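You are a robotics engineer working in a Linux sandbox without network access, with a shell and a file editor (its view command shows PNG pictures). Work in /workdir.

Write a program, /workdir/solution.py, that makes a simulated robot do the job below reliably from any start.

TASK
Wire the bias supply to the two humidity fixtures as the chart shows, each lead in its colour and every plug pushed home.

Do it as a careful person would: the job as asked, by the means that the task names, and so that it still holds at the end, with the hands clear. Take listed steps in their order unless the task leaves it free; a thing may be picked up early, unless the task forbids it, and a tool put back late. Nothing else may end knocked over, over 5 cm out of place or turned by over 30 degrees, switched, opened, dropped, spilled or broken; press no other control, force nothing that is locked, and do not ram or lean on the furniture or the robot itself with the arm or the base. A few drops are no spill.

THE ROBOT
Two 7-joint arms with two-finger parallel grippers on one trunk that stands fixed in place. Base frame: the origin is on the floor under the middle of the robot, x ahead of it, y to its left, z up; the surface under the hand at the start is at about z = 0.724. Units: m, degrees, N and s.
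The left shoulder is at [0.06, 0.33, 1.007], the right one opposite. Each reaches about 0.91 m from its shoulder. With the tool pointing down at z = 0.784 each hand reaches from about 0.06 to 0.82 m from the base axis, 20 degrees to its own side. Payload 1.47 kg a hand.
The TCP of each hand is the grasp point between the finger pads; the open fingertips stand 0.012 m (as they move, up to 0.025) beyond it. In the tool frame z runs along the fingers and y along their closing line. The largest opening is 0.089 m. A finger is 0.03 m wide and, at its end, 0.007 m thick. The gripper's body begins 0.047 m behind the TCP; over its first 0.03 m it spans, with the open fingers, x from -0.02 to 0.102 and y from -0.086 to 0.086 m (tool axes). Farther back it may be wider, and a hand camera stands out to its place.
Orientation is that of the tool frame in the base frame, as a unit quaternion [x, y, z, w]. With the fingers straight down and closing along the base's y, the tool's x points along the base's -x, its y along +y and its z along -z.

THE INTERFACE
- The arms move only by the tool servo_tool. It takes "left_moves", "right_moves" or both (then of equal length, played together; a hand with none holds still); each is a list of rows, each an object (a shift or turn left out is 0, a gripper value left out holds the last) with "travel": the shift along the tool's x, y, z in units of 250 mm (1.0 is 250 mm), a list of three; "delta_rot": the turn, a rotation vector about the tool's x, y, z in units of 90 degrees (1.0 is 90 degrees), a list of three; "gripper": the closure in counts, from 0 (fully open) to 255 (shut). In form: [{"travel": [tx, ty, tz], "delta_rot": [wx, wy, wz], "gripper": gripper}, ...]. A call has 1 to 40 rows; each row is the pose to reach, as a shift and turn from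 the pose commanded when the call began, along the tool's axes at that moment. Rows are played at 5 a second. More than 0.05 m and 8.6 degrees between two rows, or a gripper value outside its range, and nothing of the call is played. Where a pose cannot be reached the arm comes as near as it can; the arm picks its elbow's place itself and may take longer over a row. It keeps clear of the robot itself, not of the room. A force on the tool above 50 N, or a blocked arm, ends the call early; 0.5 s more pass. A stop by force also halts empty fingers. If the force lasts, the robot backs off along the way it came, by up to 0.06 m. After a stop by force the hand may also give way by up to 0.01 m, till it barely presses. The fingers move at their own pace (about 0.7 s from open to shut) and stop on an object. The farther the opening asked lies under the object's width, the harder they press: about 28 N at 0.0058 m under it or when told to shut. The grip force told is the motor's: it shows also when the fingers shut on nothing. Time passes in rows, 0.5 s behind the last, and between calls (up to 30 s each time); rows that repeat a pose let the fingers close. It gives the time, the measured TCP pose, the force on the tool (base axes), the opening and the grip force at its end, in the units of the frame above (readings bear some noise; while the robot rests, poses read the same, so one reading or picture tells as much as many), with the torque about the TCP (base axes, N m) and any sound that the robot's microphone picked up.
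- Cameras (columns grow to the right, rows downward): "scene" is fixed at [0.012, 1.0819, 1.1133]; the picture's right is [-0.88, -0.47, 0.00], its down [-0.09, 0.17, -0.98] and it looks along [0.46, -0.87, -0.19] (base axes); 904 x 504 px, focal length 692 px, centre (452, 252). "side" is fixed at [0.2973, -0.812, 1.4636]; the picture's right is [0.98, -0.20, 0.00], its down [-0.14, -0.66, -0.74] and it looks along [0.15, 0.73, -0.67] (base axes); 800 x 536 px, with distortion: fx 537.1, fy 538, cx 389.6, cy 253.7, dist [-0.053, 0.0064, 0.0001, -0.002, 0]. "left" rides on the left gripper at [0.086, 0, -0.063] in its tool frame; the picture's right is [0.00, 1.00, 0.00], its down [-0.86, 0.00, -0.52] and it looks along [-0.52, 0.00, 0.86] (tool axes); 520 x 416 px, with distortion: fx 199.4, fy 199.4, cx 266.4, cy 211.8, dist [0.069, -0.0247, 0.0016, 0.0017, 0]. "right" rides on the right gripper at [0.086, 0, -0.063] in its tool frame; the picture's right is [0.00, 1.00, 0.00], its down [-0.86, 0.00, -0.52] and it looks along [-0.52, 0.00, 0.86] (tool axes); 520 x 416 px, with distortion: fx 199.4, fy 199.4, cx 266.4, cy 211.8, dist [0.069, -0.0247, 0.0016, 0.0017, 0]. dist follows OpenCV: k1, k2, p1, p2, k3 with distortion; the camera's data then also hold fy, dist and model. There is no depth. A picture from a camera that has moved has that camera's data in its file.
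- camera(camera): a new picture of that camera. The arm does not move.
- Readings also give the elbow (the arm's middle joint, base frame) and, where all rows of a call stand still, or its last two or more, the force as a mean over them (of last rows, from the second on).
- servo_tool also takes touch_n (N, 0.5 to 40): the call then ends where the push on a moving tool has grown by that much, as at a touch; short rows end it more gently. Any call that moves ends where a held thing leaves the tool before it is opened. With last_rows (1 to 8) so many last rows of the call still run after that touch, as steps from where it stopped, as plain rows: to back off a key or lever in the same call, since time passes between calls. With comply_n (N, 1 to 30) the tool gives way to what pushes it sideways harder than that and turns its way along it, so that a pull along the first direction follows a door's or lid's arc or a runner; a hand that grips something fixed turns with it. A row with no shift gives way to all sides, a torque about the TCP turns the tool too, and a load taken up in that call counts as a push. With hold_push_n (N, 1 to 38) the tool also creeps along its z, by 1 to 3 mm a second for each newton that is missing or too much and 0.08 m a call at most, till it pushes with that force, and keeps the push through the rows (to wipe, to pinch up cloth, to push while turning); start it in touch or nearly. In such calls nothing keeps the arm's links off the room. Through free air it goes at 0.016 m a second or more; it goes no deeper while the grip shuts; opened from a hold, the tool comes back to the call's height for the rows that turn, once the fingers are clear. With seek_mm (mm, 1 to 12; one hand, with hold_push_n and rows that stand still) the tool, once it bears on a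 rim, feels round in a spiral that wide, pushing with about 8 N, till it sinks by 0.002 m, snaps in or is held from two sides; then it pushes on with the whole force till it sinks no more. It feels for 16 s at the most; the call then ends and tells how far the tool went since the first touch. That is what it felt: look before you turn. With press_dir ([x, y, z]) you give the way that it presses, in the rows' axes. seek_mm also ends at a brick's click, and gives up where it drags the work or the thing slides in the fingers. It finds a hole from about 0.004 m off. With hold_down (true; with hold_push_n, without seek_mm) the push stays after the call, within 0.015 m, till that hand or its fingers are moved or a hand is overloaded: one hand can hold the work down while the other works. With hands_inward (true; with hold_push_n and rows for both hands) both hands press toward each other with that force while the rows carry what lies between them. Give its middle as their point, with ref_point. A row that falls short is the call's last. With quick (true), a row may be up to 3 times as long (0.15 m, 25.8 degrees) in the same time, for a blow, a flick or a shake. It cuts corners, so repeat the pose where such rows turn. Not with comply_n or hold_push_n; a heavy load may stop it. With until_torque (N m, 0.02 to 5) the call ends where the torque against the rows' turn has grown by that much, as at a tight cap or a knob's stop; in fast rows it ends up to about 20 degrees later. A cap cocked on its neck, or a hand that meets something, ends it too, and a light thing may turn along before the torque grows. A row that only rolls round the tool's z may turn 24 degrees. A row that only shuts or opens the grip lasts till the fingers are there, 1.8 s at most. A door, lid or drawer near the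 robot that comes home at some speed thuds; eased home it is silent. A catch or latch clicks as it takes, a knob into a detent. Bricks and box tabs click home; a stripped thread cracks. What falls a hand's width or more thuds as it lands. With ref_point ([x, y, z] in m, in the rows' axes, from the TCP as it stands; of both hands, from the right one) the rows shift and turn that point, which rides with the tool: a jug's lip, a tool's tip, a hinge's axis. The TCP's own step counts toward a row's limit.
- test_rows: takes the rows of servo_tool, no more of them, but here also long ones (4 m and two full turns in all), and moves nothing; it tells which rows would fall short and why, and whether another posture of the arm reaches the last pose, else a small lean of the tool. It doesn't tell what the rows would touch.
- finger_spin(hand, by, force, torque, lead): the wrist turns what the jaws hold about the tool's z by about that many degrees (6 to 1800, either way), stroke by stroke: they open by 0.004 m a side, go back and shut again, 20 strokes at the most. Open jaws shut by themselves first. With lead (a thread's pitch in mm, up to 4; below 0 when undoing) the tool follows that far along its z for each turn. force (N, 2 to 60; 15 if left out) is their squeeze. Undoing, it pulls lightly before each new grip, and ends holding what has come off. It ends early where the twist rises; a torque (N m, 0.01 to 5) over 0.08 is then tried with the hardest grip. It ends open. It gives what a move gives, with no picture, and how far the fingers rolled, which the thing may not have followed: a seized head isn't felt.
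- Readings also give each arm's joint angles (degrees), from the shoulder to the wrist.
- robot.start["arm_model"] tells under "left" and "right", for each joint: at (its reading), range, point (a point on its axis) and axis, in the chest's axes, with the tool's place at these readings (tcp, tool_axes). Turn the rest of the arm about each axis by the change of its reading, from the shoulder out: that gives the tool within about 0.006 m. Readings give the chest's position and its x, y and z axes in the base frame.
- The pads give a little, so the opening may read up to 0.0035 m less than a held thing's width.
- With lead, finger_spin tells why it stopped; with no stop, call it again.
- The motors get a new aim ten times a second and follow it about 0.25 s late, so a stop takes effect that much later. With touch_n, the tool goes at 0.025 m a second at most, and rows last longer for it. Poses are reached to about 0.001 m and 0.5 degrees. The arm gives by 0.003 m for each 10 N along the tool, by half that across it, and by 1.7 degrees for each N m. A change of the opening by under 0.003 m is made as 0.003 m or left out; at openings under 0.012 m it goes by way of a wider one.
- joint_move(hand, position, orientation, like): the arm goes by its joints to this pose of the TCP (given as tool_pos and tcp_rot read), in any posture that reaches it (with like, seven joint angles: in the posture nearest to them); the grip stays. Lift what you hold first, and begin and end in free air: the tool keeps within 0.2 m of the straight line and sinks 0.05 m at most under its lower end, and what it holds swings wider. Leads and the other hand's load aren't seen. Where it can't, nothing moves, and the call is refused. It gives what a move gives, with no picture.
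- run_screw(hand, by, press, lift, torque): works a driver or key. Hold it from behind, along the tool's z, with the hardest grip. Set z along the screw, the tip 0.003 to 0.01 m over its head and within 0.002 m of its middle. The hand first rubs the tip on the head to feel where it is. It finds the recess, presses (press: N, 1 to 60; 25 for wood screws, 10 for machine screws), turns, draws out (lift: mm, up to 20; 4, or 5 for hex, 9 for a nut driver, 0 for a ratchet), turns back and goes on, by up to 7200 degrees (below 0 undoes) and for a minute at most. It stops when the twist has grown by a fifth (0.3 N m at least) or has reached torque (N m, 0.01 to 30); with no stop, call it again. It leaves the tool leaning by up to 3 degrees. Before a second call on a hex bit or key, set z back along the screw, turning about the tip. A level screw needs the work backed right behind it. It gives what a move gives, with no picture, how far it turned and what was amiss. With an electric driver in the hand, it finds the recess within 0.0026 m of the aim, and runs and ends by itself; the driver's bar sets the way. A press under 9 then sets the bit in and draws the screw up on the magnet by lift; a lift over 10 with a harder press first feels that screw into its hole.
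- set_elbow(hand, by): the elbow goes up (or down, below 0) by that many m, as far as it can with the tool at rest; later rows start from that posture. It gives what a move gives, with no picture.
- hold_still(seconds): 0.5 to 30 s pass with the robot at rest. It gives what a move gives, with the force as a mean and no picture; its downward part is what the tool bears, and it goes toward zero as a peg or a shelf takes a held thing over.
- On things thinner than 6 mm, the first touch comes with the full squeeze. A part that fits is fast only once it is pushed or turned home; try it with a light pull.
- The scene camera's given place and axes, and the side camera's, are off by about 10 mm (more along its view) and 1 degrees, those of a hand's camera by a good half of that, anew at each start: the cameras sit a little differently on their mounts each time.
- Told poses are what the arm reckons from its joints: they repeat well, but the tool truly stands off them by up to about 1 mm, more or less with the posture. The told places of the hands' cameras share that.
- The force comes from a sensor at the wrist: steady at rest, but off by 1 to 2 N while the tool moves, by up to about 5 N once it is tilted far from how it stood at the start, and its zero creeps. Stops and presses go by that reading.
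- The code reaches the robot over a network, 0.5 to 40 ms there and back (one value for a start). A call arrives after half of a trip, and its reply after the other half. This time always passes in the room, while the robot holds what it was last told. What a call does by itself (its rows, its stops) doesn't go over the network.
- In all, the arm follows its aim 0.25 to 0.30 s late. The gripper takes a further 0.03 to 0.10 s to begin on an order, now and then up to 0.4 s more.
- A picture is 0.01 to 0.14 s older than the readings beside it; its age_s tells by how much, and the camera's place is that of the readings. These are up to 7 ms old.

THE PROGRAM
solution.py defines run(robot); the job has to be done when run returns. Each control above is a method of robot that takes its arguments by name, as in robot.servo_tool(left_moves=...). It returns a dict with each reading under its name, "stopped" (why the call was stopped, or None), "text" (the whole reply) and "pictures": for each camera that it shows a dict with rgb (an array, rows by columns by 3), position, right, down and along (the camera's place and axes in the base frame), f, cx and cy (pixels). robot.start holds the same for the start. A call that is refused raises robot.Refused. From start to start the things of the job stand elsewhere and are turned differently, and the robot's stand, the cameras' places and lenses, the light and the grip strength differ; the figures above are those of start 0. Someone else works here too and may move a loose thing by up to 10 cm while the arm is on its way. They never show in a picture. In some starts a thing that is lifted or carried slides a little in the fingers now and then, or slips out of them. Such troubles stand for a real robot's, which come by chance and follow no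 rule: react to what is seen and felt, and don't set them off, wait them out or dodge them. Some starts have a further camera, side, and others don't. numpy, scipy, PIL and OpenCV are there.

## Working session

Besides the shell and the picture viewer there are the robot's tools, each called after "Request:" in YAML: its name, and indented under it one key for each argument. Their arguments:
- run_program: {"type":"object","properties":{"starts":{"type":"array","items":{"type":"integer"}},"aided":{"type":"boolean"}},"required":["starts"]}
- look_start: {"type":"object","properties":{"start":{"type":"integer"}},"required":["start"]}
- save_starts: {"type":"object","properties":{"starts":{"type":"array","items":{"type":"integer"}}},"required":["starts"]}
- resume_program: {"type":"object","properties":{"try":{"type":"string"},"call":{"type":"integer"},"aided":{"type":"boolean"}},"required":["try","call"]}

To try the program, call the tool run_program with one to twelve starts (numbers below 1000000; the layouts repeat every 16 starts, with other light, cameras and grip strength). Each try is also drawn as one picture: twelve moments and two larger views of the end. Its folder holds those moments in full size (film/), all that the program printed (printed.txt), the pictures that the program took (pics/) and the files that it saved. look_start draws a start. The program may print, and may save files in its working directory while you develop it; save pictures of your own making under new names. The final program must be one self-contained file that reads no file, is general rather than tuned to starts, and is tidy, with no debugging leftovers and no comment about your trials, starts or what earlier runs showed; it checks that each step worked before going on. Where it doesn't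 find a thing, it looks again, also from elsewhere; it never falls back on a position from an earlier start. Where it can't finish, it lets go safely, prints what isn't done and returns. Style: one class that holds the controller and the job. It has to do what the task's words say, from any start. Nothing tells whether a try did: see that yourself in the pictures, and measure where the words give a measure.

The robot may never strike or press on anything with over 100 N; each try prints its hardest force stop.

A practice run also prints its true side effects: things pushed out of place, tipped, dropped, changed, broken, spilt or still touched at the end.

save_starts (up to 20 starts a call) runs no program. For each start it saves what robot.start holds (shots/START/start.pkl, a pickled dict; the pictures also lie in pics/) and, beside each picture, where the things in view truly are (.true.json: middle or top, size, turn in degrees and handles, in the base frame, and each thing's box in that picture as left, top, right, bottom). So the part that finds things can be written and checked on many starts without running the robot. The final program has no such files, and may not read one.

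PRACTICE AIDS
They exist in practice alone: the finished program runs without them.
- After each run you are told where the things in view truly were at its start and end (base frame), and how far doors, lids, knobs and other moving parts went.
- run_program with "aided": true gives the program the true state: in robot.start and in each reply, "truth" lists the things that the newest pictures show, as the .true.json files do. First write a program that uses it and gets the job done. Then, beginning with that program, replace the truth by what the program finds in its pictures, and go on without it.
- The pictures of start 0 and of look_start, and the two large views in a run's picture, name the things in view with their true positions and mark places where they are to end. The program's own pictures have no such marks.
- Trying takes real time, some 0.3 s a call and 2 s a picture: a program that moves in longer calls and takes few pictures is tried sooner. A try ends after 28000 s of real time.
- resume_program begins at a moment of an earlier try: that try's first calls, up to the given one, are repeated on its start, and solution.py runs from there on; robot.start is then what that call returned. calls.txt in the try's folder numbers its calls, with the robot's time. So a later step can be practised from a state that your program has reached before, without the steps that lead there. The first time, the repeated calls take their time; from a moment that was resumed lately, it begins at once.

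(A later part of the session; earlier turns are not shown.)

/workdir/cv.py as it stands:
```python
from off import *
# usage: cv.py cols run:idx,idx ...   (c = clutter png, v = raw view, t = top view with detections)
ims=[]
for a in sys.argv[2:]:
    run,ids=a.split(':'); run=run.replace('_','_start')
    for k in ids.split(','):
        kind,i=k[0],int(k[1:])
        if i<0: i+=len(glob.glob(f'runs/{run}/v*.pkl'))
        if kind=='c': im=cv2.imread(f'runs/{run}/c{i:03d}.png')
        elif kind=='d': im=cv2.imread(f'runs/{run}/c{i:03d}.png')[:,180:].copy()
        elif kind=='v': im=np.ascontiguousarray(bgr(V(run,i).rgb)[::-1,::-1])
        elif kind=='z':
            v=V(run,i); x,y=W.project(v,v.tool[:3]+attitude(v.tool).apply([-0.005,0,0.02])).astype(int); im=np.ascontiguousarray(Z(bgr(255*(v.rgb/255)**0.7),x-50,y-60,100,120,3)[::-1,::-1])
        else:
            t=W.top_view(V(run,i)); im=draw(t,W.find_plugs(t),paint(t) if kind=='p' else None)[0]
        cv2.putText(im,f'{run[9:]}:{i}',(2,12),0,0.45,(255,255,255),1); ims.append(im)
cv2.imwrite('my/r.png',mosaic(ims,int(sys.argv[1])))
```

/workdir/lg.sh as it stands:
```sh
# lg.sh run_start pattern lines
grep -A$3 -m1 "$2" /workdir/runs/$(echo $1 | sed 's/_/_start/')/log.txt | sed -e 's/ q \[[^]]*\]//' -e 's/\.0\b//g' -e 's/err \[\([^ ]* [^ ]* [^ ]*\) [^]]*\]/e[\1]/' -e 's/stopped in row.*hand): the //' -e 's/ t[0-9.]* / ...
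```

View /workdir/my/r.png

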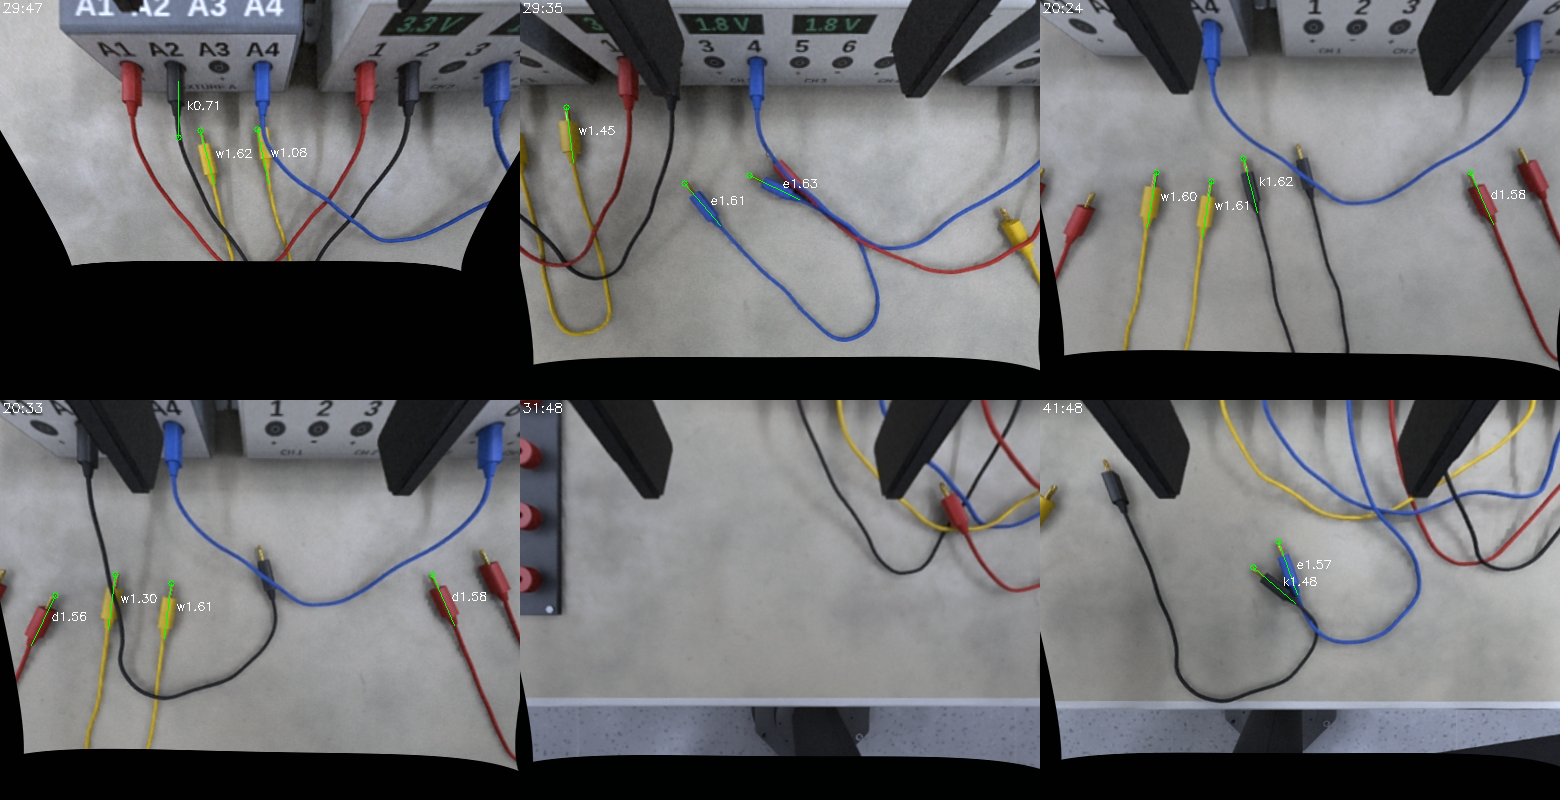

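```bash
cd /workdir && grep adjust runs/00[678]_start*/log.txt runs/010_start*/log.txt | grep left | sed 's/.*start\([0-9]*\).*origin \[\([0-9]*\)[.0-9]* \([-0-9]*\).*\] /\1 \2 \3 /' | awk '{print $1%16,$0}' | sort -n | awk '{printf "L%s s%s:%s,%s,%.0f  ",$1,$2,$3,$4,$5}'; echo; sh lg.sh 010_20 "SEEN 65" 9 150 | tail -6; grep OUT runs/010_start{32,41,20}/log.txt | sed -e 's/.*start//' -e 's/\/log.txt: *//' -e 's/\.[0-9]\b//g' -e 's/gap.* q/q/' | cut -c1-130; grep -A1 -E "view (49|50|51|52|53) " runs/010_start31/log.txt | grep found | cut -c1-160
```

```text
L0 s0:632,-80,8  L0 s16:633,-79,8  L0 s32:732,-65,8  L1 s17:617,-99,3  L2 s18:573,-64,5  L3 s19:575,-72,5  L3 s3:576,-73,5  L4 s20:654,-68,7  L4 s4:654,-69,7  L4 s4:654,-69,7  L5 s21:677,-105,-10  L6 s22:602,-167,-13  L6 s6:602,-167,-13  L7 s23:606,-152,-10  L7 s39:606,-152,-10  L7 s7:606,-151,-10  L7 s7:606,-151,-10  L8 s24:606,-181,-12  L8 s40:605,-181,-12  L9 s25:588,-155,-9  L9 s41:588,-156,-9  L9 s9:586,-156,-9  L10 s26:570,-179,-9  L11 s11:708,-58,9  L11 s11:708,-59,10  L11 s27:609,-74,9  L12 s28:639,-78,8  L13 s13:659,-71,14  L13 s29:659,-72,13  L14 s30:584,-64,-3  L15 s15:633,-219,-4  L15 s31:632,-219,-4  
PICK right -1 True 0.0289
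  #500 r [-46 18 130 0 0 0] e[-100.4 -232 21] gap 11.9/28 F [4.2, -0.2, -2.9]  force on the tool changed by as much as was asked; the  
PUTDOWN
  #501 r [-147.3 -213.5 151 28 0 0] e[0.6 -0.3 0] gap 11.9/27 F [4.5, -0.2, -3.1]   
  #502 r [-147.3 -213.5 30 28 0 0] e[-1.5 0.5 -0.1] gap 11.9/28 F [1, -0.3, -0.3]   
  #503 r [-147.7 -213.4 30 28 -0.2 0.1] e[-1 0.4 -0] gap 20.8/0 F [1.1, -0.3, -0.2]   
32#495 t912 r [-24 54 62 0 0 0] err [-17 0 0 0 0 -0] q [55, 90, -94, 52, 92, 92, 175]   OUT
32#496 t913 r [-35 54 64 0 0 -0] err [-2 1 -0 0 -0 0] q [55, 90, -93, 51, 92, 92, 175]   OUT
32#497 t914 r [-29 54 66 0 1 -0] err [-8 1 -2 0 -0 0] q [54, 90, -93, 51, 92, 92, 175]   OUT
32#508 t924 r [-22 54 61 0 -4 0] err [-23 -0 -0 0 3 0] q [55, 88, -90, 52, 89, 92, 175]   OUT
32#509 t924 r [-39 53 63 0 -0 0] err [-3 -0 -1 0 -0 0] q [54, 88, -90, 50, 89, 92, 176]   OUT
32#510 t925 r [-37 53 64 0 -0 0] err [-3 0 -0 0 -0 0] q [54, 88, -90, 51, 89, 91, 175]   OUT
32#511 t926 r [-34 53 65 0 0 0] err [-2 0 -1 -0 -0 -0] q [53, 88, -90, 49, 88, 91, 176]   OUT
32#512 t927 r [-31 53 66 0 0 0] err [-3 0 -0 -0 -0 0] q [53, 88, -90, 49, 89, 91, 176]   OUT
32#513 t928 r [-29 54 68 0 0 0] err [-6 -0 -2 0 -0 -0] q [54, 88, -90, 50, 89, 90, 175]   OUT
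32#515 t930 r [-44 54 61 0 -4 0] err [9 0 4 1 4 0] q [54, 88, -89, 50, 88, 90, 175]   OUT
32#518 t932 r [-45 54 58 0 -4 0] err [10 -0 7 1 4 0] q [53, 88, -89, 49, 88, 90, 175]   OUT
32#519 t933 r [-210 -100 130 0 0 0] err [175 154 -57 1 0 0] q [53, 87, -89, 48, 88, 91, 175]  stopped in row 1 (right hand): the f
32#547 t1000 r [-24 54 62 0 0 0] err [-18 1 -0 0 0 0] q [55, 90, -94, 52, 93, 93, 175]   OUT
32#548 t1001 r [-36 55 64 0 0 0] err [-2 0 -0 0 0 -0] q [55, 90, -94, 52, 93, 92, 175]   OUT
32#549 t1003 r [-30 55 66 0 1 0] err [-6 1 -1 0 -0 -0] q [55, 90, -94, 51, 93, 92, 175]   OUT
32#550 t1004 r [-30 57 66 0 1 0] err [-5 -0 -1 0 -0 0] q [54, 90, -94, 50, 93, 92, 175]   OUT
32#552 t1005 r [-46 54 62 0 0 0] err [9 3 2 1 0 0] q [54, 87, -88, 50, 87, 89, 175]   OUT
41#381 t742 r [-308 -116 43 71 0 0] err [6 10 0 -0 0 0] q [-88, 47, 96, 168, -73, 49, -166]   OUT
41#397 t767 r [-316 -124 43 73 0 0] err [10 12 -0 0 0 -0] q [-87, 79, 91, 168, -87, 79, -164]   OUT
41#413 t791 r [-311 -124 43 76 0 0] err [7 11 0 0 -0 -0] q [-88, 92, 89, 168, -91, 92, -168]   OUT
20#291 t484 l [-46 126 70 0 0 0] err [-0 -1 13 -1 -0 0] q [78, 92, -99, 88, 92, 99, 175]   OUT
  found [('d', -134, 124, 26, 1.49), ('k', -25, 279, -176, 0.83)]
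  found []
  found []
  found [('d', -140, -67, -12, 1.62), ('d', -129, -13, -12, 1.47), ('d', -133, 127, 24, 1.33)]
  found []
```

```bash
cd /workdir && python cv.py 5 010_28:c40,c42,c43,c44 010_20:c65 010_29:c26 010_31:c25,c27,c30,c44
```

```text
(no output)
```

View /workdir/my/r.png

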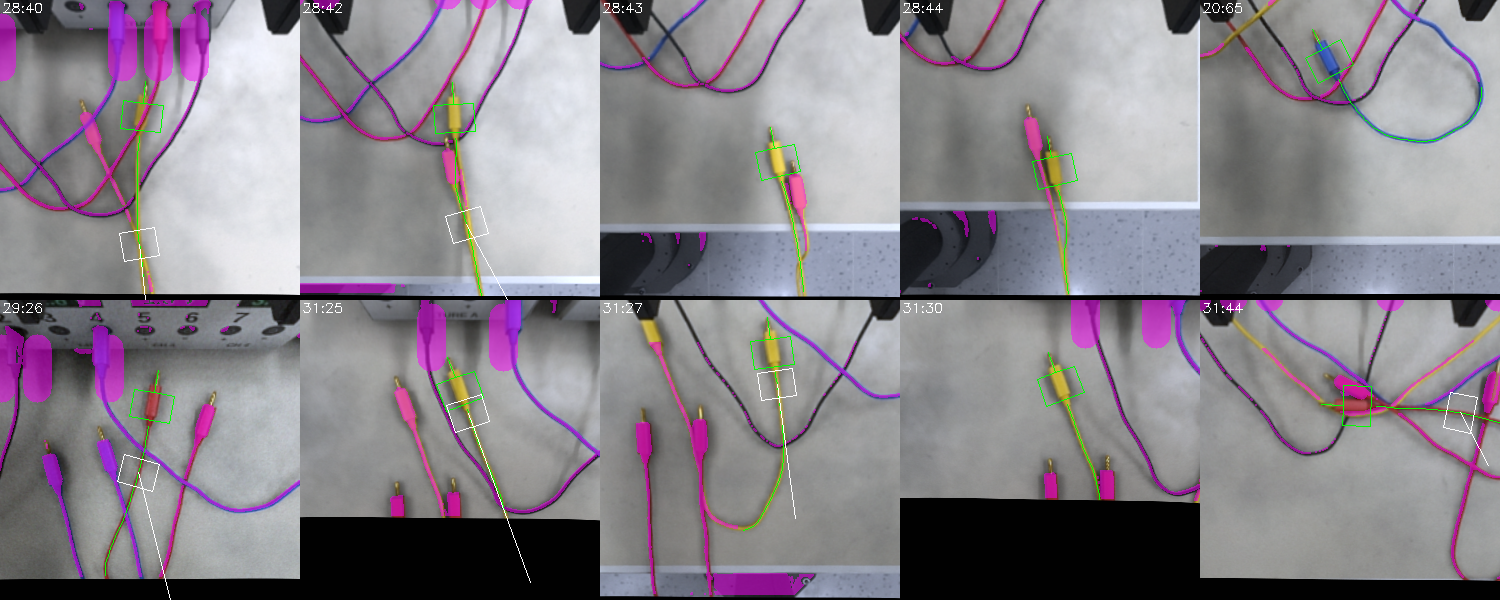

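```bash
cd /workdir && ls && wc -l src/*.py && cat src/a_head.py src/b_motion.py
```

```text
__pycache__
ba.py
build.sh
cv.py
ed.py
exp_base.py
jacks.py
kin.py
lg.sh
mkstate.py
mock.py
mosaic.py
my
off.py
pics
runs
shots
show.py
sm.py
solution.py
src
src_v10
src_v8
start0
t_col.py
t_det.py
t_len.py
t_pull.py
t_rect.py
t_top.py
vis.py
  152 src/a_head.py
  130 src/b_motion.py
  154 src/c_calib.py
  195 src/d_plugs.py
   25 src/dev_base.py
   12 src/dev_collect.py
   35 src/dev_exp.py
   45 src/dev_job.py
    4 src/dev_state.py
  144 src/e_handle.py
  111 src/f_free.py
  160 src/g_job.py
 1167 total
"""Wires the bias supply to the two humidity fixtures with eight banana leads.

The work is planned in the bench frame: its origin is on the bench top under the middle of the
row of jacks, x points into the panels, y to the left and z up. A hand's pose is
(x, y, z, yaw, pitch, roll) in m and degrees; with all angles 0 the fingers point down and a
held plug points along x.
"""
from itertools import product
from types import SimpleNamespace

import cv2
import numpy as np
from scipy import ndimage
from scipy.optimize import least_squares, linear_sum_assignment
from scipy.spatial.distance import cdist
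from scipy.spatial.transform import Rotation

# The chart: supply output, lead colour, fixture jack.
CHART = [("1", "red", "A1"), ("2", "black", "A2"), ("5", "yellow", "A3"), ("6", "blue", "A4"),
         ("3", "yellow", "B1"), ("4", "blue", "B2"), ("7", "red", "B3"), ("8", "black", "B4")]
COLOURS = ("red", "yellow", "blue", "black")

# The instruments: their jacks from left to right, and the box that each belongs to.
JACKS = "A1 A2 A3 A4 1 2 3 4 5 6 7 8 B1 B2 B3 B4".split()
PITCH = 0.036
JACK_Y = np.r_[0.319 - PITCH * np.arange(4), 0.126 - PITCH * np.arange(8),
               -0.211 - PITCH * np.arange(4)]
JACK_Z = 0.042
JACK_BOX = np.repeat([0, 1, 2], [4, 8, 4])

# The leads: how red, yellow and blue differ from the bench top's colour, and a plug's measures
# along its axis from its middle.
TINTS = np.array([(0.56, 0.21, 0.23), (0.46, 0.40, 0.14), (0.19, 0.27, 0.54)]) - 1 / 3
LIGHTS = np.array([0.42, 0.85, 0.55])
PLUG_Z = 0.006
PIN_TIP = 0.028
PIN_LENGTH = 0.016
# How a plug looks from above: weight, whether brass, and places along and across it in mm.
PLUG_PATTERN = [(1.0, False, range(-15, 12, 2), (-5, -3.7, 0, 3.7, 5)),  # body
                (0.2, False, range(-26, -16, 2), (-2, 0, 2)),  # boot
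                (0.2, False, range(-44, -28, 2), (0,)),  # cord
                (0.25, True, range(15, 27, 2), (0,)),  # pin
                (-0.5, False, range(-15, 12, 2), (-8, 8)),  # beside the body
                (-0.5, False, (14, 16, 19), (-5, -4, 4, 5)),  # beside the pin
                (-0.15, False, range(-32, -21, 2), (-6, 6)),  # beside the boot
                (-0.2, False, range(31, 44, 2), (0,))]  # beyond the pin
PLUG_SCORE = 0.7
SURE_SCORE = 0.95
CORD_LENGTH = 0.37
CORD_STEP = 0.004

# The robot.
SIDE = {"left": 1, "right": -1}
OTHER = {"left": "right", "right": "left"}
STANCES = list(product(SIDE, (1, -1)))
SHOULDER = np.array([0.06, 0.33])
DOWN = Rotation.from_quat([0, 1, 0, 0])
FULL_GAP = 0.0888
REST_SPOT = {"left": (0.478, 0.367), "right": (0.424, -0.54)}
REST_BEARING = {"left": 5.0, "right": -30.0}
REST_JOINTS = np.array([-90.0, 49.0, 109.0, 125.0, -46.0, 80.0, -128.0])
NEAREST = 0.22
HANDS_APART = 0.19
# By distance from the shoulder: how far the hand turns against the sense of its elbow.
TURN_LIMIT = ((0.3, 0.4, 0.5, 0.6, 0.7), (42, 38, 32, 23, 10))
FINGERTIP = 0.025
WRIST = 0.28
# How far the aim has to lead the tool's pose for each newton of push along x.
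GIVE = np.array([0.0005, 0.0, 0.00017, 0.0, 0.05, 0.0])

# The handling: the opening round a plug, how far behind its middle it is held, and TCP heights.
OPEN_GAP = 0.021
HOLD = 0.008
CLEAR_Z = 0.115
VIEW_Z = 0.15
CARRY_Z = 0.13
HOIST_Z = 0.46
# How far a carried plug keeps from its mate, so that the cord clears the bench but stays slack.
TETHER = 0.24
PULLS = 3
# Tries at a jack: where the pin's tip is taken to be off, in mm left and up, and the hand's tilt.
INSERT_TRIES = ((0, 0, 0), (0, -3, 8), (0, 3.5, -4), (0, 7, -4), (0, -6, 8), (3, 0, 0), (-3, 0, 0))


def heading(yaw):
    """The level unit vector at a yaw in degrees."""
    return np.array([np.cos(np.radians(yaw)), np.sin(np.radians(yaw))])


def wrap(angle):
    """An angle in degrees, brought into [-180, 180)."""
    return (angle + 180.0) % 360.0 - 180.0


def ramp(value, none, full):
    return np.clip((value - none) / (full - none), 0.0, 1.0)


def grid(along, across):
    return np.reshape(np.meshgrid(along, across), (2, -1)).T


def place(points, xy, yaw):
    """Points given along and across a heading from a spot, as bench points."""
    return xy + points @ np.array([heading(yaw), heading(yaw + 90)])


def on_bench(xy):
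    """Whether a point is on the free part of the bench top."""
    return -0.34 < xy[0] < (-0.012 if abs(xy[1]) < 0.35 else 0.08) and -0.45 < xy[1] < 0.52


def lane(plug):
    """Points along a loose plug and the straight run of cord behind it."""
    return place(grid(np.arange(-0.2, 0.03, 0.005), (0,)), plug.xy, plug.yaw)


def in_bow(plug, xy):
    """Whether a point lies within the bow that a plug's lead makes once it is wired."""
    ends = JACK_Y[[plug.jack, plug.mate.jack]]
    half = np.ptp(ends) / 2
    depth = 0.05 + 0.9 * np.sqrt((CORD_LENGTH / 2) ** 2 - half ** 2)
    return np.hypot(xy[0] / depth, (xy[1] - ends.mean()) / (half + 0.03)) < 1


def farthest(z):
    """How far from its shoulder a hand that points down reaches, at a height in the base frame."""
    return 0.066 + np.sqrt(0.645 ** 2 - (z - 0.76) ** 2)


def attitude(pose):
    """The rotation of the tool frame at a pose."""
    return Rotation.from_euler("ZYX", [pose[3], -pose[4], pose[5]], degrees=True) * DOWN


def pose_at(xy, z, yaw=0.0, pitch=0.0, roll=0.0):
    return np.array([xy[0], xy[1], z, yaw, pitch, roll], float)


class BiasWiring:
    """The controller and the job."""

    def __init__(self, robot):
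        self.robot = robot
        self.reply = robot.start
        self.arms = {hand: SimpleNamespace(origin=np.zeros(3), yaw=0.0, mount=np.zeros(6),
                                           jacks=None, sense=0, aim=np.zeros(6), resting=False)
                     for hand in SIDE}
        self.plugs = []
        for hand in SIDE:
            self.arms[hand].aim = self.measured(hand)

    # ------------------------------------------------------------------ moving

    def to_base(self, hand, pose):
        arm = self.arms[hand]
        turn = Rotation.from_euler("z", arm.yaw, degrees=True)
        return np.r_[arm.origin + turn.apply(pose[:3]), pose[3] + arm.yaw, pose[4:]]

    def to_bench(self, hand, pose):
        arm = self.arms[hand]
        turn = Rotation.from_euler("z", -arm.yaw, degrees=True)
        return np.r_[turn.apply(pose[:3] - arm.origin), pose[3] - arm.yaw, pose[4:]]

    def set_frame(self, hand, origin, yaw):
        """Places the bench frame as this arm reckons it."""
        arm = self.arms[hand]
        aim = self.to_base(hand, arm.aim)
        arm.origin, arm.yaw = np.array(origin), yaw
        arm.aim = self.to_bench(hand, aim)

    def measured(self, hand):
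        turn = Rotation.from_quat(self.reply[hand + "_tcp_rot"]) * DOWN.inv()
        yaw, pitch, roll = turn.as_euler("ZYX", degrees=True)
        pose = self.to_bench(hand, np.r_[self.reply[hand + "_tool_pos"], yaw, -pitch, roll])
        near = self.arms[hand].aim[3]
        pose[3] = near + wrap(pose[3] - near)
        return pose

    def force(self, hand):
        turn = Rotation.from_euler("z", -self.arms[hand].yaw, degrees=True)
        return turn.apply(self.reply[hand + "_force"])

    def gap(self, hand):
        return self.reply[hand + "_finger_gap"]

    def move(self, hand, *poses, gap=None, step=0.04, loaded=False, **options):
        """Takes a hand straight through the poses; tells whether it got there unstopped.

        `gap` is the opening to take, above the work if the way leads there. `loaded` marks a move
        that ends in contact, where the measured pose says nothing about the commanded one.
        """
        arm = self.arms[hand]
        arm.resting, path = False, [arm.aim]
        for pose in poses:
            start, change = path[-1], pose - path[-1]
            count = max(np.linalg.norm(change[:3]) / step, np.abs(change[3:]).sum() / 8.0, 1)
            count = int(np.ceil(count))
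            path += [start + change * k / count for k in range(1, count + 1)]
        for first in range(1, len(path), 40):
            part = path[first:first + 40]
            back = attitude(arm.aim).inv()
            rows = [{"travel": (back.apply(pose[:3] - arm.aim[:3]) / 0.25).tolist(),
                     "delta_rot": ((back * attitude(pose)).as_rotvec(degrees=True) / 90).tolist()}
                    for pose in part]
            if gap is not None:
                clear = np.argmax([pose[2] > CLEAR_Z - 0.005 for pose in part])
                rows[clear]["gripper"] = int(round(255 * (1 - gap / FULL_GAP)))
            self.reply = self.robot.servo_tool(**{hand + "_moves": rows}, **options)
            now = self.measured(hand)
            miss = now - part[-1]
            far = np.linalg.norm(miss[:3]) > 0.003 or np.abs(miss[3:]).max() > 1.0
            if self.reply["stopped"] or far and "out of reach" in self.reply["text"]:
                arm.aim = now
                return False
            arm.aim = part[-1] + miss * (0.0 if loaded else 1.0 if far else 0.3)
        return True

    @staticmethod
    def rest_pose(hand, sense):
        return pose_at(REST_SPOT[hand], 0.96, REST_BEARING[hand] + 15 * sense)

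    def rest(self, hand, sense):
        """Brings an arm to its resting place with its elbow to the left (sense 1) or right (-1).

        The last joint's end stop lies near the working direction, so the elbow's side decides
        which way the hand can turn freely.
        """
        arm, side, bearing = self.arms[hand], SIDE[hand], REST_BEARING[hand]
        pose = self.rest_pose(hand, sense)
        like = REST_JOINTS.copy()
        like[::2] *= side * sense
        like[0] -= side * bearing
        self.reply = self.robot.joint_move(hand=hand, position=pose[:3].tolist(),
                                           orientation=attitude(pose).as_quat().tolist(),
                                           like=like.tolist())
        arm.aim = self.to_bench(hand, pose)
        arm.sense, arm.resting = sense, True

    def reach_margin(self, hand, sense, pose, leeway=0):
        """How far a pose lies within an arm's reach, in degrees of turn or the like.

        `leeway` is by how many degrees the hand may miss the pose's yaw.
        """
        base = self.to_base(hand, pose)
        out = base[:2] - SHOULDER * [1, SIDE[hand]]
        radius = np.linalg.norm(out)
        turn = sense * (base[3] - np.degrees(np.arctan2(out[1], out[0])))
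        apart = np.linalg.norm(base[:2] - REST_SPOT[OTHER[hand]])
        room = min(farthest(base[2]) - radius, radius - NEAREST, apart - HANDS_APART)
        return min(turn + leeway + np.interp(radius, *TURN_LIMIT), 240 - turn, 400 * room)

    def within_reach(self, hand, pose):
        """The nearest pose that the arm takes with ease."""
        base, sense = self.to_base(hand, pose), self.arms[hand].sense
        out = base[:2] - SHOULDER * [1, SIDE[hand]]
        radius = np.clip(np.linalg.norm(out), NEAREST, farthest(base[2]))
        bearing = np.degrees(np.arctan2(out[1], out[0]))
        base[:2] += radius * heading(bearing) - out
        base[3] = bearing + sense * max(sense * (base[3] - bearing), -np.interp(radius, *TURN_LIMIT))
        base[4] = max(base[4], -np.degrees((farthest(base[2]) - radius) / WRIST))
        return self.to_bench(hand, base)

    def travel(self, hand, pose, gap=FULL_GAP):
        """Takes an empty hand to a pose, over the instruments and the cords."""
        start, end = self.arms[hand].aim.copy(), pose.copy()
        way = [corner for corner in (start, end) if corner[2] < CLEAR_Z - 0.005]
        start[2] = end[2] = CLEAR_Z
        return self.move(hand, *way, pose, gap=gap)

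    def park(self, hand):
        arm = self.arms[hand]
        if not arm.resting:
            self.travel(hand, self.to_bench(hand, self.rest_pose(hand, arm.sense)))
            self.rest(hand, arm.sense)

    def take_hand(self, hand, sense):
        """Makes this the working hand, with the other one out of its way."""
        self.park(OTHER[hand])
        if self.arms[hand].sense != sense:
            self.park(hand)
            self.rest(hand, sense)
```

```bash
cd /workdir && cat src/c_calib.py src/d_plugs.py
```

```text
    # ------------------------------------------------------------------ cameras

    def shoot(self, hand):
        """A picture from a hand camera, with the camera's told pose in the base frame."""
        self.reply = self.robot.hold_still(seconds=0.5)
        data = self.robot.camera(camera=hand)["pictures"][hand]
        axes = np.array([data["right"], data["down"], data["along"]], float).T
        lens = np.array([[data["f"], 0, data["cx"]], [0, data.get("fy", data["f"]), data["cy"]],
                         [0, 0, 1]], float)
        return SimpleNamespace(hand=hand, rgb=np.asarray(data["rgb"], np.float32), lens=lens,
                               dist=np.array(data.get("dist", np.zeros(5)), float),
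                               told_axes=Rotation.from_matrix(axes).as_matrix(),
                               told_place=np.array(data["position"], float),
                               tool=self.measured(hand), gap=self.gap(hand))

    @staticmethod
    def locate(view, mount, origin, yaw):
        """Sets a view's true place and axes in the bench frame."""
        back = Rotation.from_euler("z", -yaw, degrees=True).as_matrix()
        view.axes = back @ view.told_axes @ Rotation.from_rotvec(mount[3:]).as_matrix()
        view.place = back @ (view.told_place + view.told_axes @ mount[:3] - origin)
        return view

    def look(self, hand):
        arm = self.arms[hand]
        return self.locate(self.shoot(hand), arm.mount, arm.origin, arm.yaw)

    @staticmethod
    def project(view, points):
        """Pixels of points; those far outside the field of view land far outside the picture."""
        local = (np.asarray(points) - view.place) @ view.axes
        depth = np.maximum(local[..., 2], 1e-3)
        x, y = np.clip(local[..., 0] / depth, -1.6, 1.6), np.clip(local[..., 1] / depth, -1.3, 1.3)
        k1, k2, p1, p2, k3 = view.dist
        r2 = x * x + y * y
        scale = 1 + r2 * (k1 + r2 * (k2 + r2 * k3))
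        u = x * scale + 2 * p1 * x * y + p2 * (r2 + 2 * x * x)
        v = y * scale + p1 * (r2 + 2 * y * y) + 2 * p2 * x * y
        return np.stack([u, v], -1) * view.lens.diagonal()[:2] + view.lens[:2, 2]

    @staticmethod
    def rays(view, pixels):
        flat = cv2.undistortPoints(np.array(pixels, float).reshape(-1, 1, 2), view.lens, view.dist)
        return np.c_[flat[:, 0], np.ones(len(flat))] @ view.axes.T

    # ------------------------------------------------------------------ finding the jacks

    @staticmethod
    def dark_discs(view):
        """Middles of the dark ellipses in a picture: the collars of free jacks."""
        grey = cv2.GaussianBlur(cv2.cvtColor(view.rgb, cv2.COLOR_RGB2GRAY), (0, 0), 0.6)
        ground = cv2.morphologyEx(grey, cv2.MORPH_CLOSE, np.ones((27, 27), np.uint8))
        dark = cv2.resize(grey / np.maximum(ground, 1), None, fx=3, fy=3) < 0.62
        found = []
        for rim in cv2.findContours(dark.astype(np.uint8), cv2.RETR_LIST, cv2.CHAIN_APPROX_NONE)[0]:
            if not 150 < -cv2.contourArea(rim, True) < 9000:
                continue
            middle, size, turn = cv2.fitEllipse(rim)
            spokes = (rim[:, 0] - middle) @ np.c_[heading(turn), heading(turn + 90)]
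            if size[0] > 0.3 * size[1] and np.linalg.norm(2 * spokes / size, axis=1).std() < 0.05:
                found.append((np.array(middle) - 1) / 3)
        return np.reshape(found, (-1, 2))

    def match_row(self, view, height, middle_y, leeway):
        """Finds the row's pattern among a view's discs, its middle within `leeway` of `middle_y`.

        Gives the row's middle and yaw and the (jack, disc) pairs, or None where it is unsure.
        """
        if len(view.discs) < 6:
            return None
        rays = self.rays(view, view.discs)
        spots = rays[:, :2] * ((height - view.place[2]) / np.minimum(rays[:, 2:], -1e-3))
        yaws = np.arange(-35.0, 35.0, 0.5)
        depths = heading(yaws).T @ spots.T
        votes = np.exp(-0.5 * ((depths[:, :, None] - depths[:, None, :]) / 0.003) ** 2)
        i, j = np.unravel_index(votes.sum(2).argmax(), depths.shape)
        members = np.flatnonzero(votes[i, j] > 0.3)
        across = heading(yaws[i] + 90)
        ahead = view.place[:2] + depths[i, j] * heading(yaws[i])
        scales = np.arange(0.8, 1.2, 0.005)
        shifts = (middle_y - ahead[1]) / across[1] + np.arange(-leeway, leeway, 0.002)
        along = scales[:, None, None] * (spots[members] @ across) - shifts[None, :, None]
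        misses = np.abs(along[..., None] - JACK_Y)
        scores = np.exp(-0.5 * (misses.min(3) / 0.005) ** 2).sum(2)
        a, b = np.unravel_index(scores.argmax(), scores.shape)
        rival = scores[:, np.abs(shifts - shifts[b]) > 0.025].max(initial=0)
        if scores[a, b] < max(5.5, rival + 0.6):
            return None
        middle = view.place + scales[a] * (np.r_[ahead, height] - view.place)
        middle[:2] += shifts[b] * across
        pairs = [(miss.argmin(), disc) for disc, miss in zip(members, misses[a, b])
                 if miss.min() < 0.006]
        return SimpleNamespace(middle=middle, yaw=yaws[i], pairs=pairs)

    def adjust(self, hand, views):
        """Fits the camera's mount and the jacks' places to the views; tells if the fit is good."""
        arm = self.arms[hand]

        def jacks_of(x):
            row = np.c_[np.zeros(16), JACK_Y, JACK_Z + x[10] * JACK_Y]
            return row + x[11:].reshape(3, 3)[JACK_BOX]

        def misses(x):
            out = [x[:3] / 0.02, x[3:6] / 0.04, x[10:11] / 0.005, x[11:] / 0.001]
            for view in views:
                if view.pairs:
                    jack, disc = np.transpose(view.pairs)
                    self.locate(view, x[:6], x[6:9], x[9])
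                    out.append((self.project(view, jacks_of(x)[jack]) - view.discs[disc]).ravel())
            return np.concatenate(out)

        x = np.r_[arm.mount, arm.origin, arm.yaw, np.zeros(10)]
        for reach in (4.0, 2.0, 1.0):
            x = least_squares(misses, x, loss="soft_l1", f_scale=0.5, x_scale="jac").x
            for view in views:
                pixels = self.project(self.locate(view, x[:6], x[6:9], x[9]), jacks_of(x))
                apart = np.linalg.norm(pixels[:, None] - view.discs[None], axis=2)
                view.pairs = list(zip(*np.nonzero(apart < reach)))
        if sum(len(view.pairs) >= 5 for view in views) < 6:
            return False
        arm.mount, arm.jacks = x[:6], jacks_of(x)
        self.set_frame(hand, x[6:9], x[9])
        return True

    def calibrate(self, hand):
        """Finds the jacks with a hand's camera and, from several sides, how that camera sits."""
        side = SIDE[hand]
        for x, y in ((0.44, 0.16), (0.42, 0.08), (0.46, 0.24), (0.38, 0.0), (0.36, 0.2)):
            self.move(hand, pose_at((x, side * y - 0.12), 0.93, pitch=18), gap=FULL_GAP)
            view = self.look(hand)
            view.discs = self.dark_discs(view)
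            row = self.match_row(view, 0.76, -0.12, 0.2)
            if row and len(row.pairs) >= 10:
                break
        else:
            return False
        view.pairs, views = row.pairs, [view]
        self.set_frame(hand, row.middle - [0, 0, JACK_Z], row.yaw)
        stations = np.array([(-0.11, 0.26, 0.15, -15, 18, 0), (-0.11, 0.18, 0.15, 5, 12, -22),
                             (-0.11, 0.12, 0.15, 5, 12, 22), (-0.10, 0.08, 0.14, 35, 15, 0),
                             (-0.07, 0.05, 0.11, 0, 0, 0), (-0.07, 0.22, 0.11, 0, 0, 0)])
        for shift in (0.0, 0.02):
            for station in stations + shift * np.array([-1, -1, 1, 0, 0, 0]):
                self.move(hand, station * [1, side, 1, side, 1, side])
                view = self.look(hand)
                view.discs = self.dark_discs(view)
                row = self.match_row(view, JACK_Z, 0.0, 0.03)
                view.pairs = row.pairs if row else []
                views.append(view)
            if self.adjust(hand, views):
                return True
        return False


    # ------------------------------------------------------------------ finding the plugs

    def top_view(self, view, height=PLUG_Z):
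        """Redraws a picture as seen from above, with how much of each mm each colour covers."""
        corner = view.place[:2] - [0.20, 0.26]
        x, y = np.mgrid[:400, :520] * 0.001 + corner[:, None, None]
        points = np.dstack([x, y, np.full_like(x, height)])
        pixels = self.project(view, points).astype(np.float32)
        rgb = cv2.remap(view.rgb, pixels, None, cv2.INTER_LINEAR) + 1
        seen = ((pixels > 1) & (pixels < np.array(view.rgb.shape[1::-1]) - 2)).all(2)

        tool = attitude(view.tool).as_matrix()
        eye, sight = (view.place - view.tool[:3]) @ tool, (points - view.place) @ tool
        passing = eye + sight * (0.012 - eye[0]) / np.minimum(sight[..., :1], -1e-6)
        beside, down = np.abs(passing[..., 1]) - view.gap / 2, passing[..., 2]
        seen &= (down > 0.028) | (down > -0.022) & (
            (beside < -0.002 - 0.15 * view.gap) | (beside > 0.024 - 0.5 * down))

        def around(image, usual):
            steps = np.clip(100 * np.where(seen, image, usual), 1, 255).astype(np.uint8)
            return cv2.medianBlur(steps, 51) / 100

        bench = seen & (x > -0.30) & (x < -0.03) & (np.abs(y) < 0.42)
        rgb /= np.median(rgb[bench if bench.sum() > 5000 else seen], axis=0)
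        tint = rgb / rgb.sum(2, keepdims=True) - 1 / 3
        light = rgb.mean(2) / around(rgb.mean(2), 1)
        lengths = np.linalg.norm(TINTS, axis=1)
        shares = tint @ TINTS.T / lengths
        shares = np.where(shares == shares.max(2, keepdims=True), shares / lengths, 0)
        shares *= np.minimum(1, light[..., None] / LIGHTS)
        cover = {name: ramp(shares[..., k], 0.35, 0.75) for k, name in enumerate(COLOURS[:3])}
        cover["brass"] = ramp(shares[..., 1], 0.1, 0.3)

        # Black plastic differs from shadow in being a little darker or a little bluer.
        cool = 1 + 6 * cv2.GaussianBlur(tint[..., 2] - tint[..., 0], (0, 0), 0.8)
        cool = np.clip(cool - around(cool, 1), 0, 0.35)
        cool *= ramp(ndimage.maximum_filter(shares[..., 2], 5), 0.55, 0.3)
        cover["black"] = ramp(1 - light + cool, 0.52, 0.7) * ramp(shares.max(2), 0.55, 0.35)
        return SimpleNamespace(corner=corner, eye=view.place - [0, 0, height], seen=seen, rgb=rgb,
                               cover={k: np.float32(v * seen) for k, v in cover.items()})

    @staticmethod
    def sample(top, image, points):
        """Values of one of a top view's images at bench points."""
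        cells = ((points - top.corner) * 1000)[..., ::-1].astype(np.float32)
        cells = cells.reshape(-1, points.shape[-2], 2)
        return cv2.remap(np.float32(image), cells, None, cv2.INTER_LINEAR).reshape(points.shape[:-1])

    def plug_score(self, top, colour, middles, yaw):
        """How much the top view looks like a plug with this heading at each of the middles."""
        axes = np.array([heading(yaw), heading(yaw + 90)])
        slant = np.abs(axes @ (middles.mean(0) - top.eye[:2])) / top.eye[2]
        stretch = 0.001 + slant * [0.00012, 0.00045]
        score = 0.0
        for weight, metal, along, across in PLUG_PATTERN:
            spots = grid(along, across) * stretch @ axes
            image = top.cover["brass" if metal else colour]
            score += weight * self.sample(top, image, middles[:, None] + spots).mean(1)
        return score

    def fit_plug(self, top, colour, near, yaws):
        """The plug that fits best close to a point, with about one of these headings."""
        best = SimpleNamespace(colour=colour, xy=near, yaw=0.0, score=-1.0)
        for pace, turns in ((0.002, yaws), (0.0005, np.arange(-10, 11, 2))):
            middles = best.xy + pace * np.mgrid[-5:6, -5:6].reshape(2, -1).T
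            for yaw in best.yaw + np.array(turns):
                score = self.plug_score(top, colour, middles, yaw)
                if score.max() > best.score:
                    best.xy, best.yaw, best.score = middles[score.argmax()], wrap(yaw), score.max()
        return best

    @staticmethod
    def overlap(plug, other):
        """Whether two fits lie too much on each other to be two plugs."""
        body = grid((-0.014, -0.007, 0, 0.007), (0,))
        return cdist(place(body, plug.xy, plug.yaw), place(body, other.xy, other.yaw)).min() < 0.0095

    def filled(self, top, plug):
        """The share of a plug's body that shows its colour."""
        body = place(0.001 * grid(range(-14, 10), range(-5, 6)), plug.xy, plug.yaw)
        return self.sample(top, top.cover[plug.colour], body).mean()

    def find_plugs(self, top):
        """The loose plugs that a top view shows whole."""
        plugs = []
        for colour in COLOURS:
            bulk = cv2.GaussianBlur(top.cover[colour], (0, 0), 5.0)
            peaks = np.argwhere((bulk == ndimage.maximum_filter(bulk, 11)) & (bulk > 0.42)
                                & (cv2.blur(top.cover[colour], (41, 41)) < 0.62))
            fits = []
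            for spot in top.corner + 0.001 * peaks:
                if on_bench(spot) and np.linalg.norm(spot - top.eye[:2]) < top.eye[2]:
                    fit = self.fit_plug(top, colour, spot, range(-180, 180, 12))
                    fits += [fit, self.fit_plug(top, colour, spot, [fit.yaw + 180])]
                    for beside in place(grid((-0.018, 0, 0.018), (-0.016, 0.016)), fit.xy, fit.yaw):
                        if self.sample(top, bulk, beside[None])[0] > 0.42:
                            fits.append(self.fit_plug(top, colour, beside, range(-180, 180, 12)))
            for plug in sorted(fits, key=lambda fit: -fit.score):
                if plug.score > PLUG_SCORE and not any(self.overlap(plug, other) for other in plugs
                                                       if other.colour == colour):
                    plugs.append(plug)
        outline = grid((-0.036, 0, 0.03), (-0.008, 0.008))
        return [plug for plug in plugs if self.filled(top, plug) > 0.55
                and self.sample(top, top.seen, place(outline, plug.xy, plug.yaw)).all()]

    def trace_cord(self, top, plug):
        """The run of a plug's cord from its boot on, as rows of x, y and heading to the plug."""
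        image = cv2.GaussianBlur(top.cover[plug.colour], (0, 0), 1.2)
        paths = np.r_[plug.xy - PIN_TIP * heading(plug.yaw), plug.yaw][None, None]
        scores, turns = np.zeros(1), np.arange(-12, 13, 4)
        for _ in range(50):
            yaws = (paths[:, -1, 2:] + turns).ravel()
            paths = paths.repeat(len(turns), 0)
            ends = paths[:, -1, :2] - CORD_STEP * heading(yaws).T
            scores = (scores[:, None] - 0.003 * turns ** 2).ravel() + self.sample(top, image, ends)
            keep = np.argsort(-scores)[:400]
            paths, scores = np.hstack([paths, np.c_[ends, yaws][:, None]])[keep], scores[keep]
        shown = self.sample(top, image, paths[0, :, :2]) > 0.35
        hidden = self.sample(top, sum(top.cover[name] for name in COLOURS), paths[0, :, :2]) > 0.35
        lost = np.argmax(np.r_[np.convolve(shown | hidden, np.ones(3))[2:] == 0, True])
        return paths[0, :np.flatnonzero(shown[:lost]).max(initial=0) + 1]

    def clutter(self, top, plug, cord):
        """What lies about in a top view, apart from this plug and its own cord."""
        def stroke(points, width):
            cells = np.int32(np.round((np.array(points) - top.corner) * 1000))[:, ::-1]
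            return cv2.polylines(np.zeros(top.seen.shape), [cells.copy()], False, 1.0, width)

        def along(start, end, width, thing=plug):
            return stroke(place(grid((start, end), (0,)), thing.xy, thing.yaw), width)

        layers = {colour: top.cover[colour].copy() for colour in COLOURS}
        layers[plug.colour] *= (1 - stroke(cord[:, :2], 10)) * (1 - along(-0.02, 0.008, 19))
        for colour in ("yellow", "black"):
            layers[colour] *= 1 - along(0.013, 0.028, 8)
        things = np.uint8(sum(layers.values()) > 0.6)
        things = np.float32(cv2.morphologyEx(things, cv2.MORPH_OPEN, np.ones((2, 2), np.uint8)))
        for other in self.plugs:
            if other.home:
                things += 3 * along(-0.028, 0.012, 28, other)
            elif other.in_view and other is not plug:
                things += 6 * along(-0.015, 0.008, 12, other)
        return things

    def observe(self, hand, xy):
        """Looks down on a spot of the bench and notes where the loose plugs in view now lie."""
        spot = (np.clip(xy[0] + 0.03, -0.2, -0.03), np.clip(xy[1], -0.42, 0.46))
        self.travel(hand, self.within_reach(hand, pose_at(spot, VIEW_Z, pitch=-20)))
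        top = self.top_view(self.look(hand))
        top.plugs = self.find_plugs(top)
        for colour in COLOURS:
            known = [plug for plug in self.plugs if plug.colour == colour and not plug.home]
            found = [plug for plug in top.plugs if plug.colour == colour]
            apart = np.full((len(known), len(found) + len(known)), 0.3)
            for i, old in enumerate(known):
                old.in_view = False
                for j, new in enumerate(found):
                    distance = np.linalg.norm(new.xy - old.xy)
                    unmoved = distance < 0.008 and abs(wrap(new.yaw - old.yaw)) < 15
                    doubt = 0.1 * max(0.0, 1.4 - new.score)
                    apart[i, j] = distance + doubt if unmoved or new.score > SURE_SCORE else 1.0
            for i, j in zip(*linear_sum_assignment(np.sqrt(apart))):
                if j < len(found):
                    known[i].xy, known[i].yaw, known[i].in_view = found[j].xy, found[j].yaw, True
        return top

    def survey(self):
        """Finds all sixteen plugs, pairs them into leads and gives each its jack."""
        sightings = []
        for x, ys in ((-0.08, (0.08, 0.24, 0.41)), (-0.16, (0.14, 0.35)),
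                      (0.0, (0.02, 0.17, 0.3, 0.37, 0.46)), (-0.23, (0.05, 0.2, 0.3, 0.42))):
            for hand in sorted(SIDE, key=lambda name: self.arms[name].resting):
                self.take_hand(hand, SIDE[hand])
                for y in ys:
                    sightings += self.observe(hand, (x, SIDE[hand] * y)).plugs
            groups = {colour: [] for colour in COLOURS}
            for plug in sorted(sightings, key=lambda seen: -seen.score):
                group = groups[plug.colour]
                if len(group) < 4 and plug.score > SURE_SCORE and not any(
                        self.overlap(plug, other) for other in group):
                    group.append(plug)
            if all(len(group) == 4 for group in groups.values()):
                break
        else:
            return False
        for output, colour, terminal in CHART:
            group = sorted(groups[colour], key=lambda plug: -plug.xy[1])
            ends = group[:2] if terminal.startswith("A") else group[2:]
            jacks = sorted(map(JACKS.index, (output, terminal)))
            for plug, mate, jack in zip(ends, ends[::-1], jacks):
                plug.mate, plug.jack = mate, jack
                plug.home = plug.in_view = plug.wary = False
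            self.plugs += ends
        return True
```

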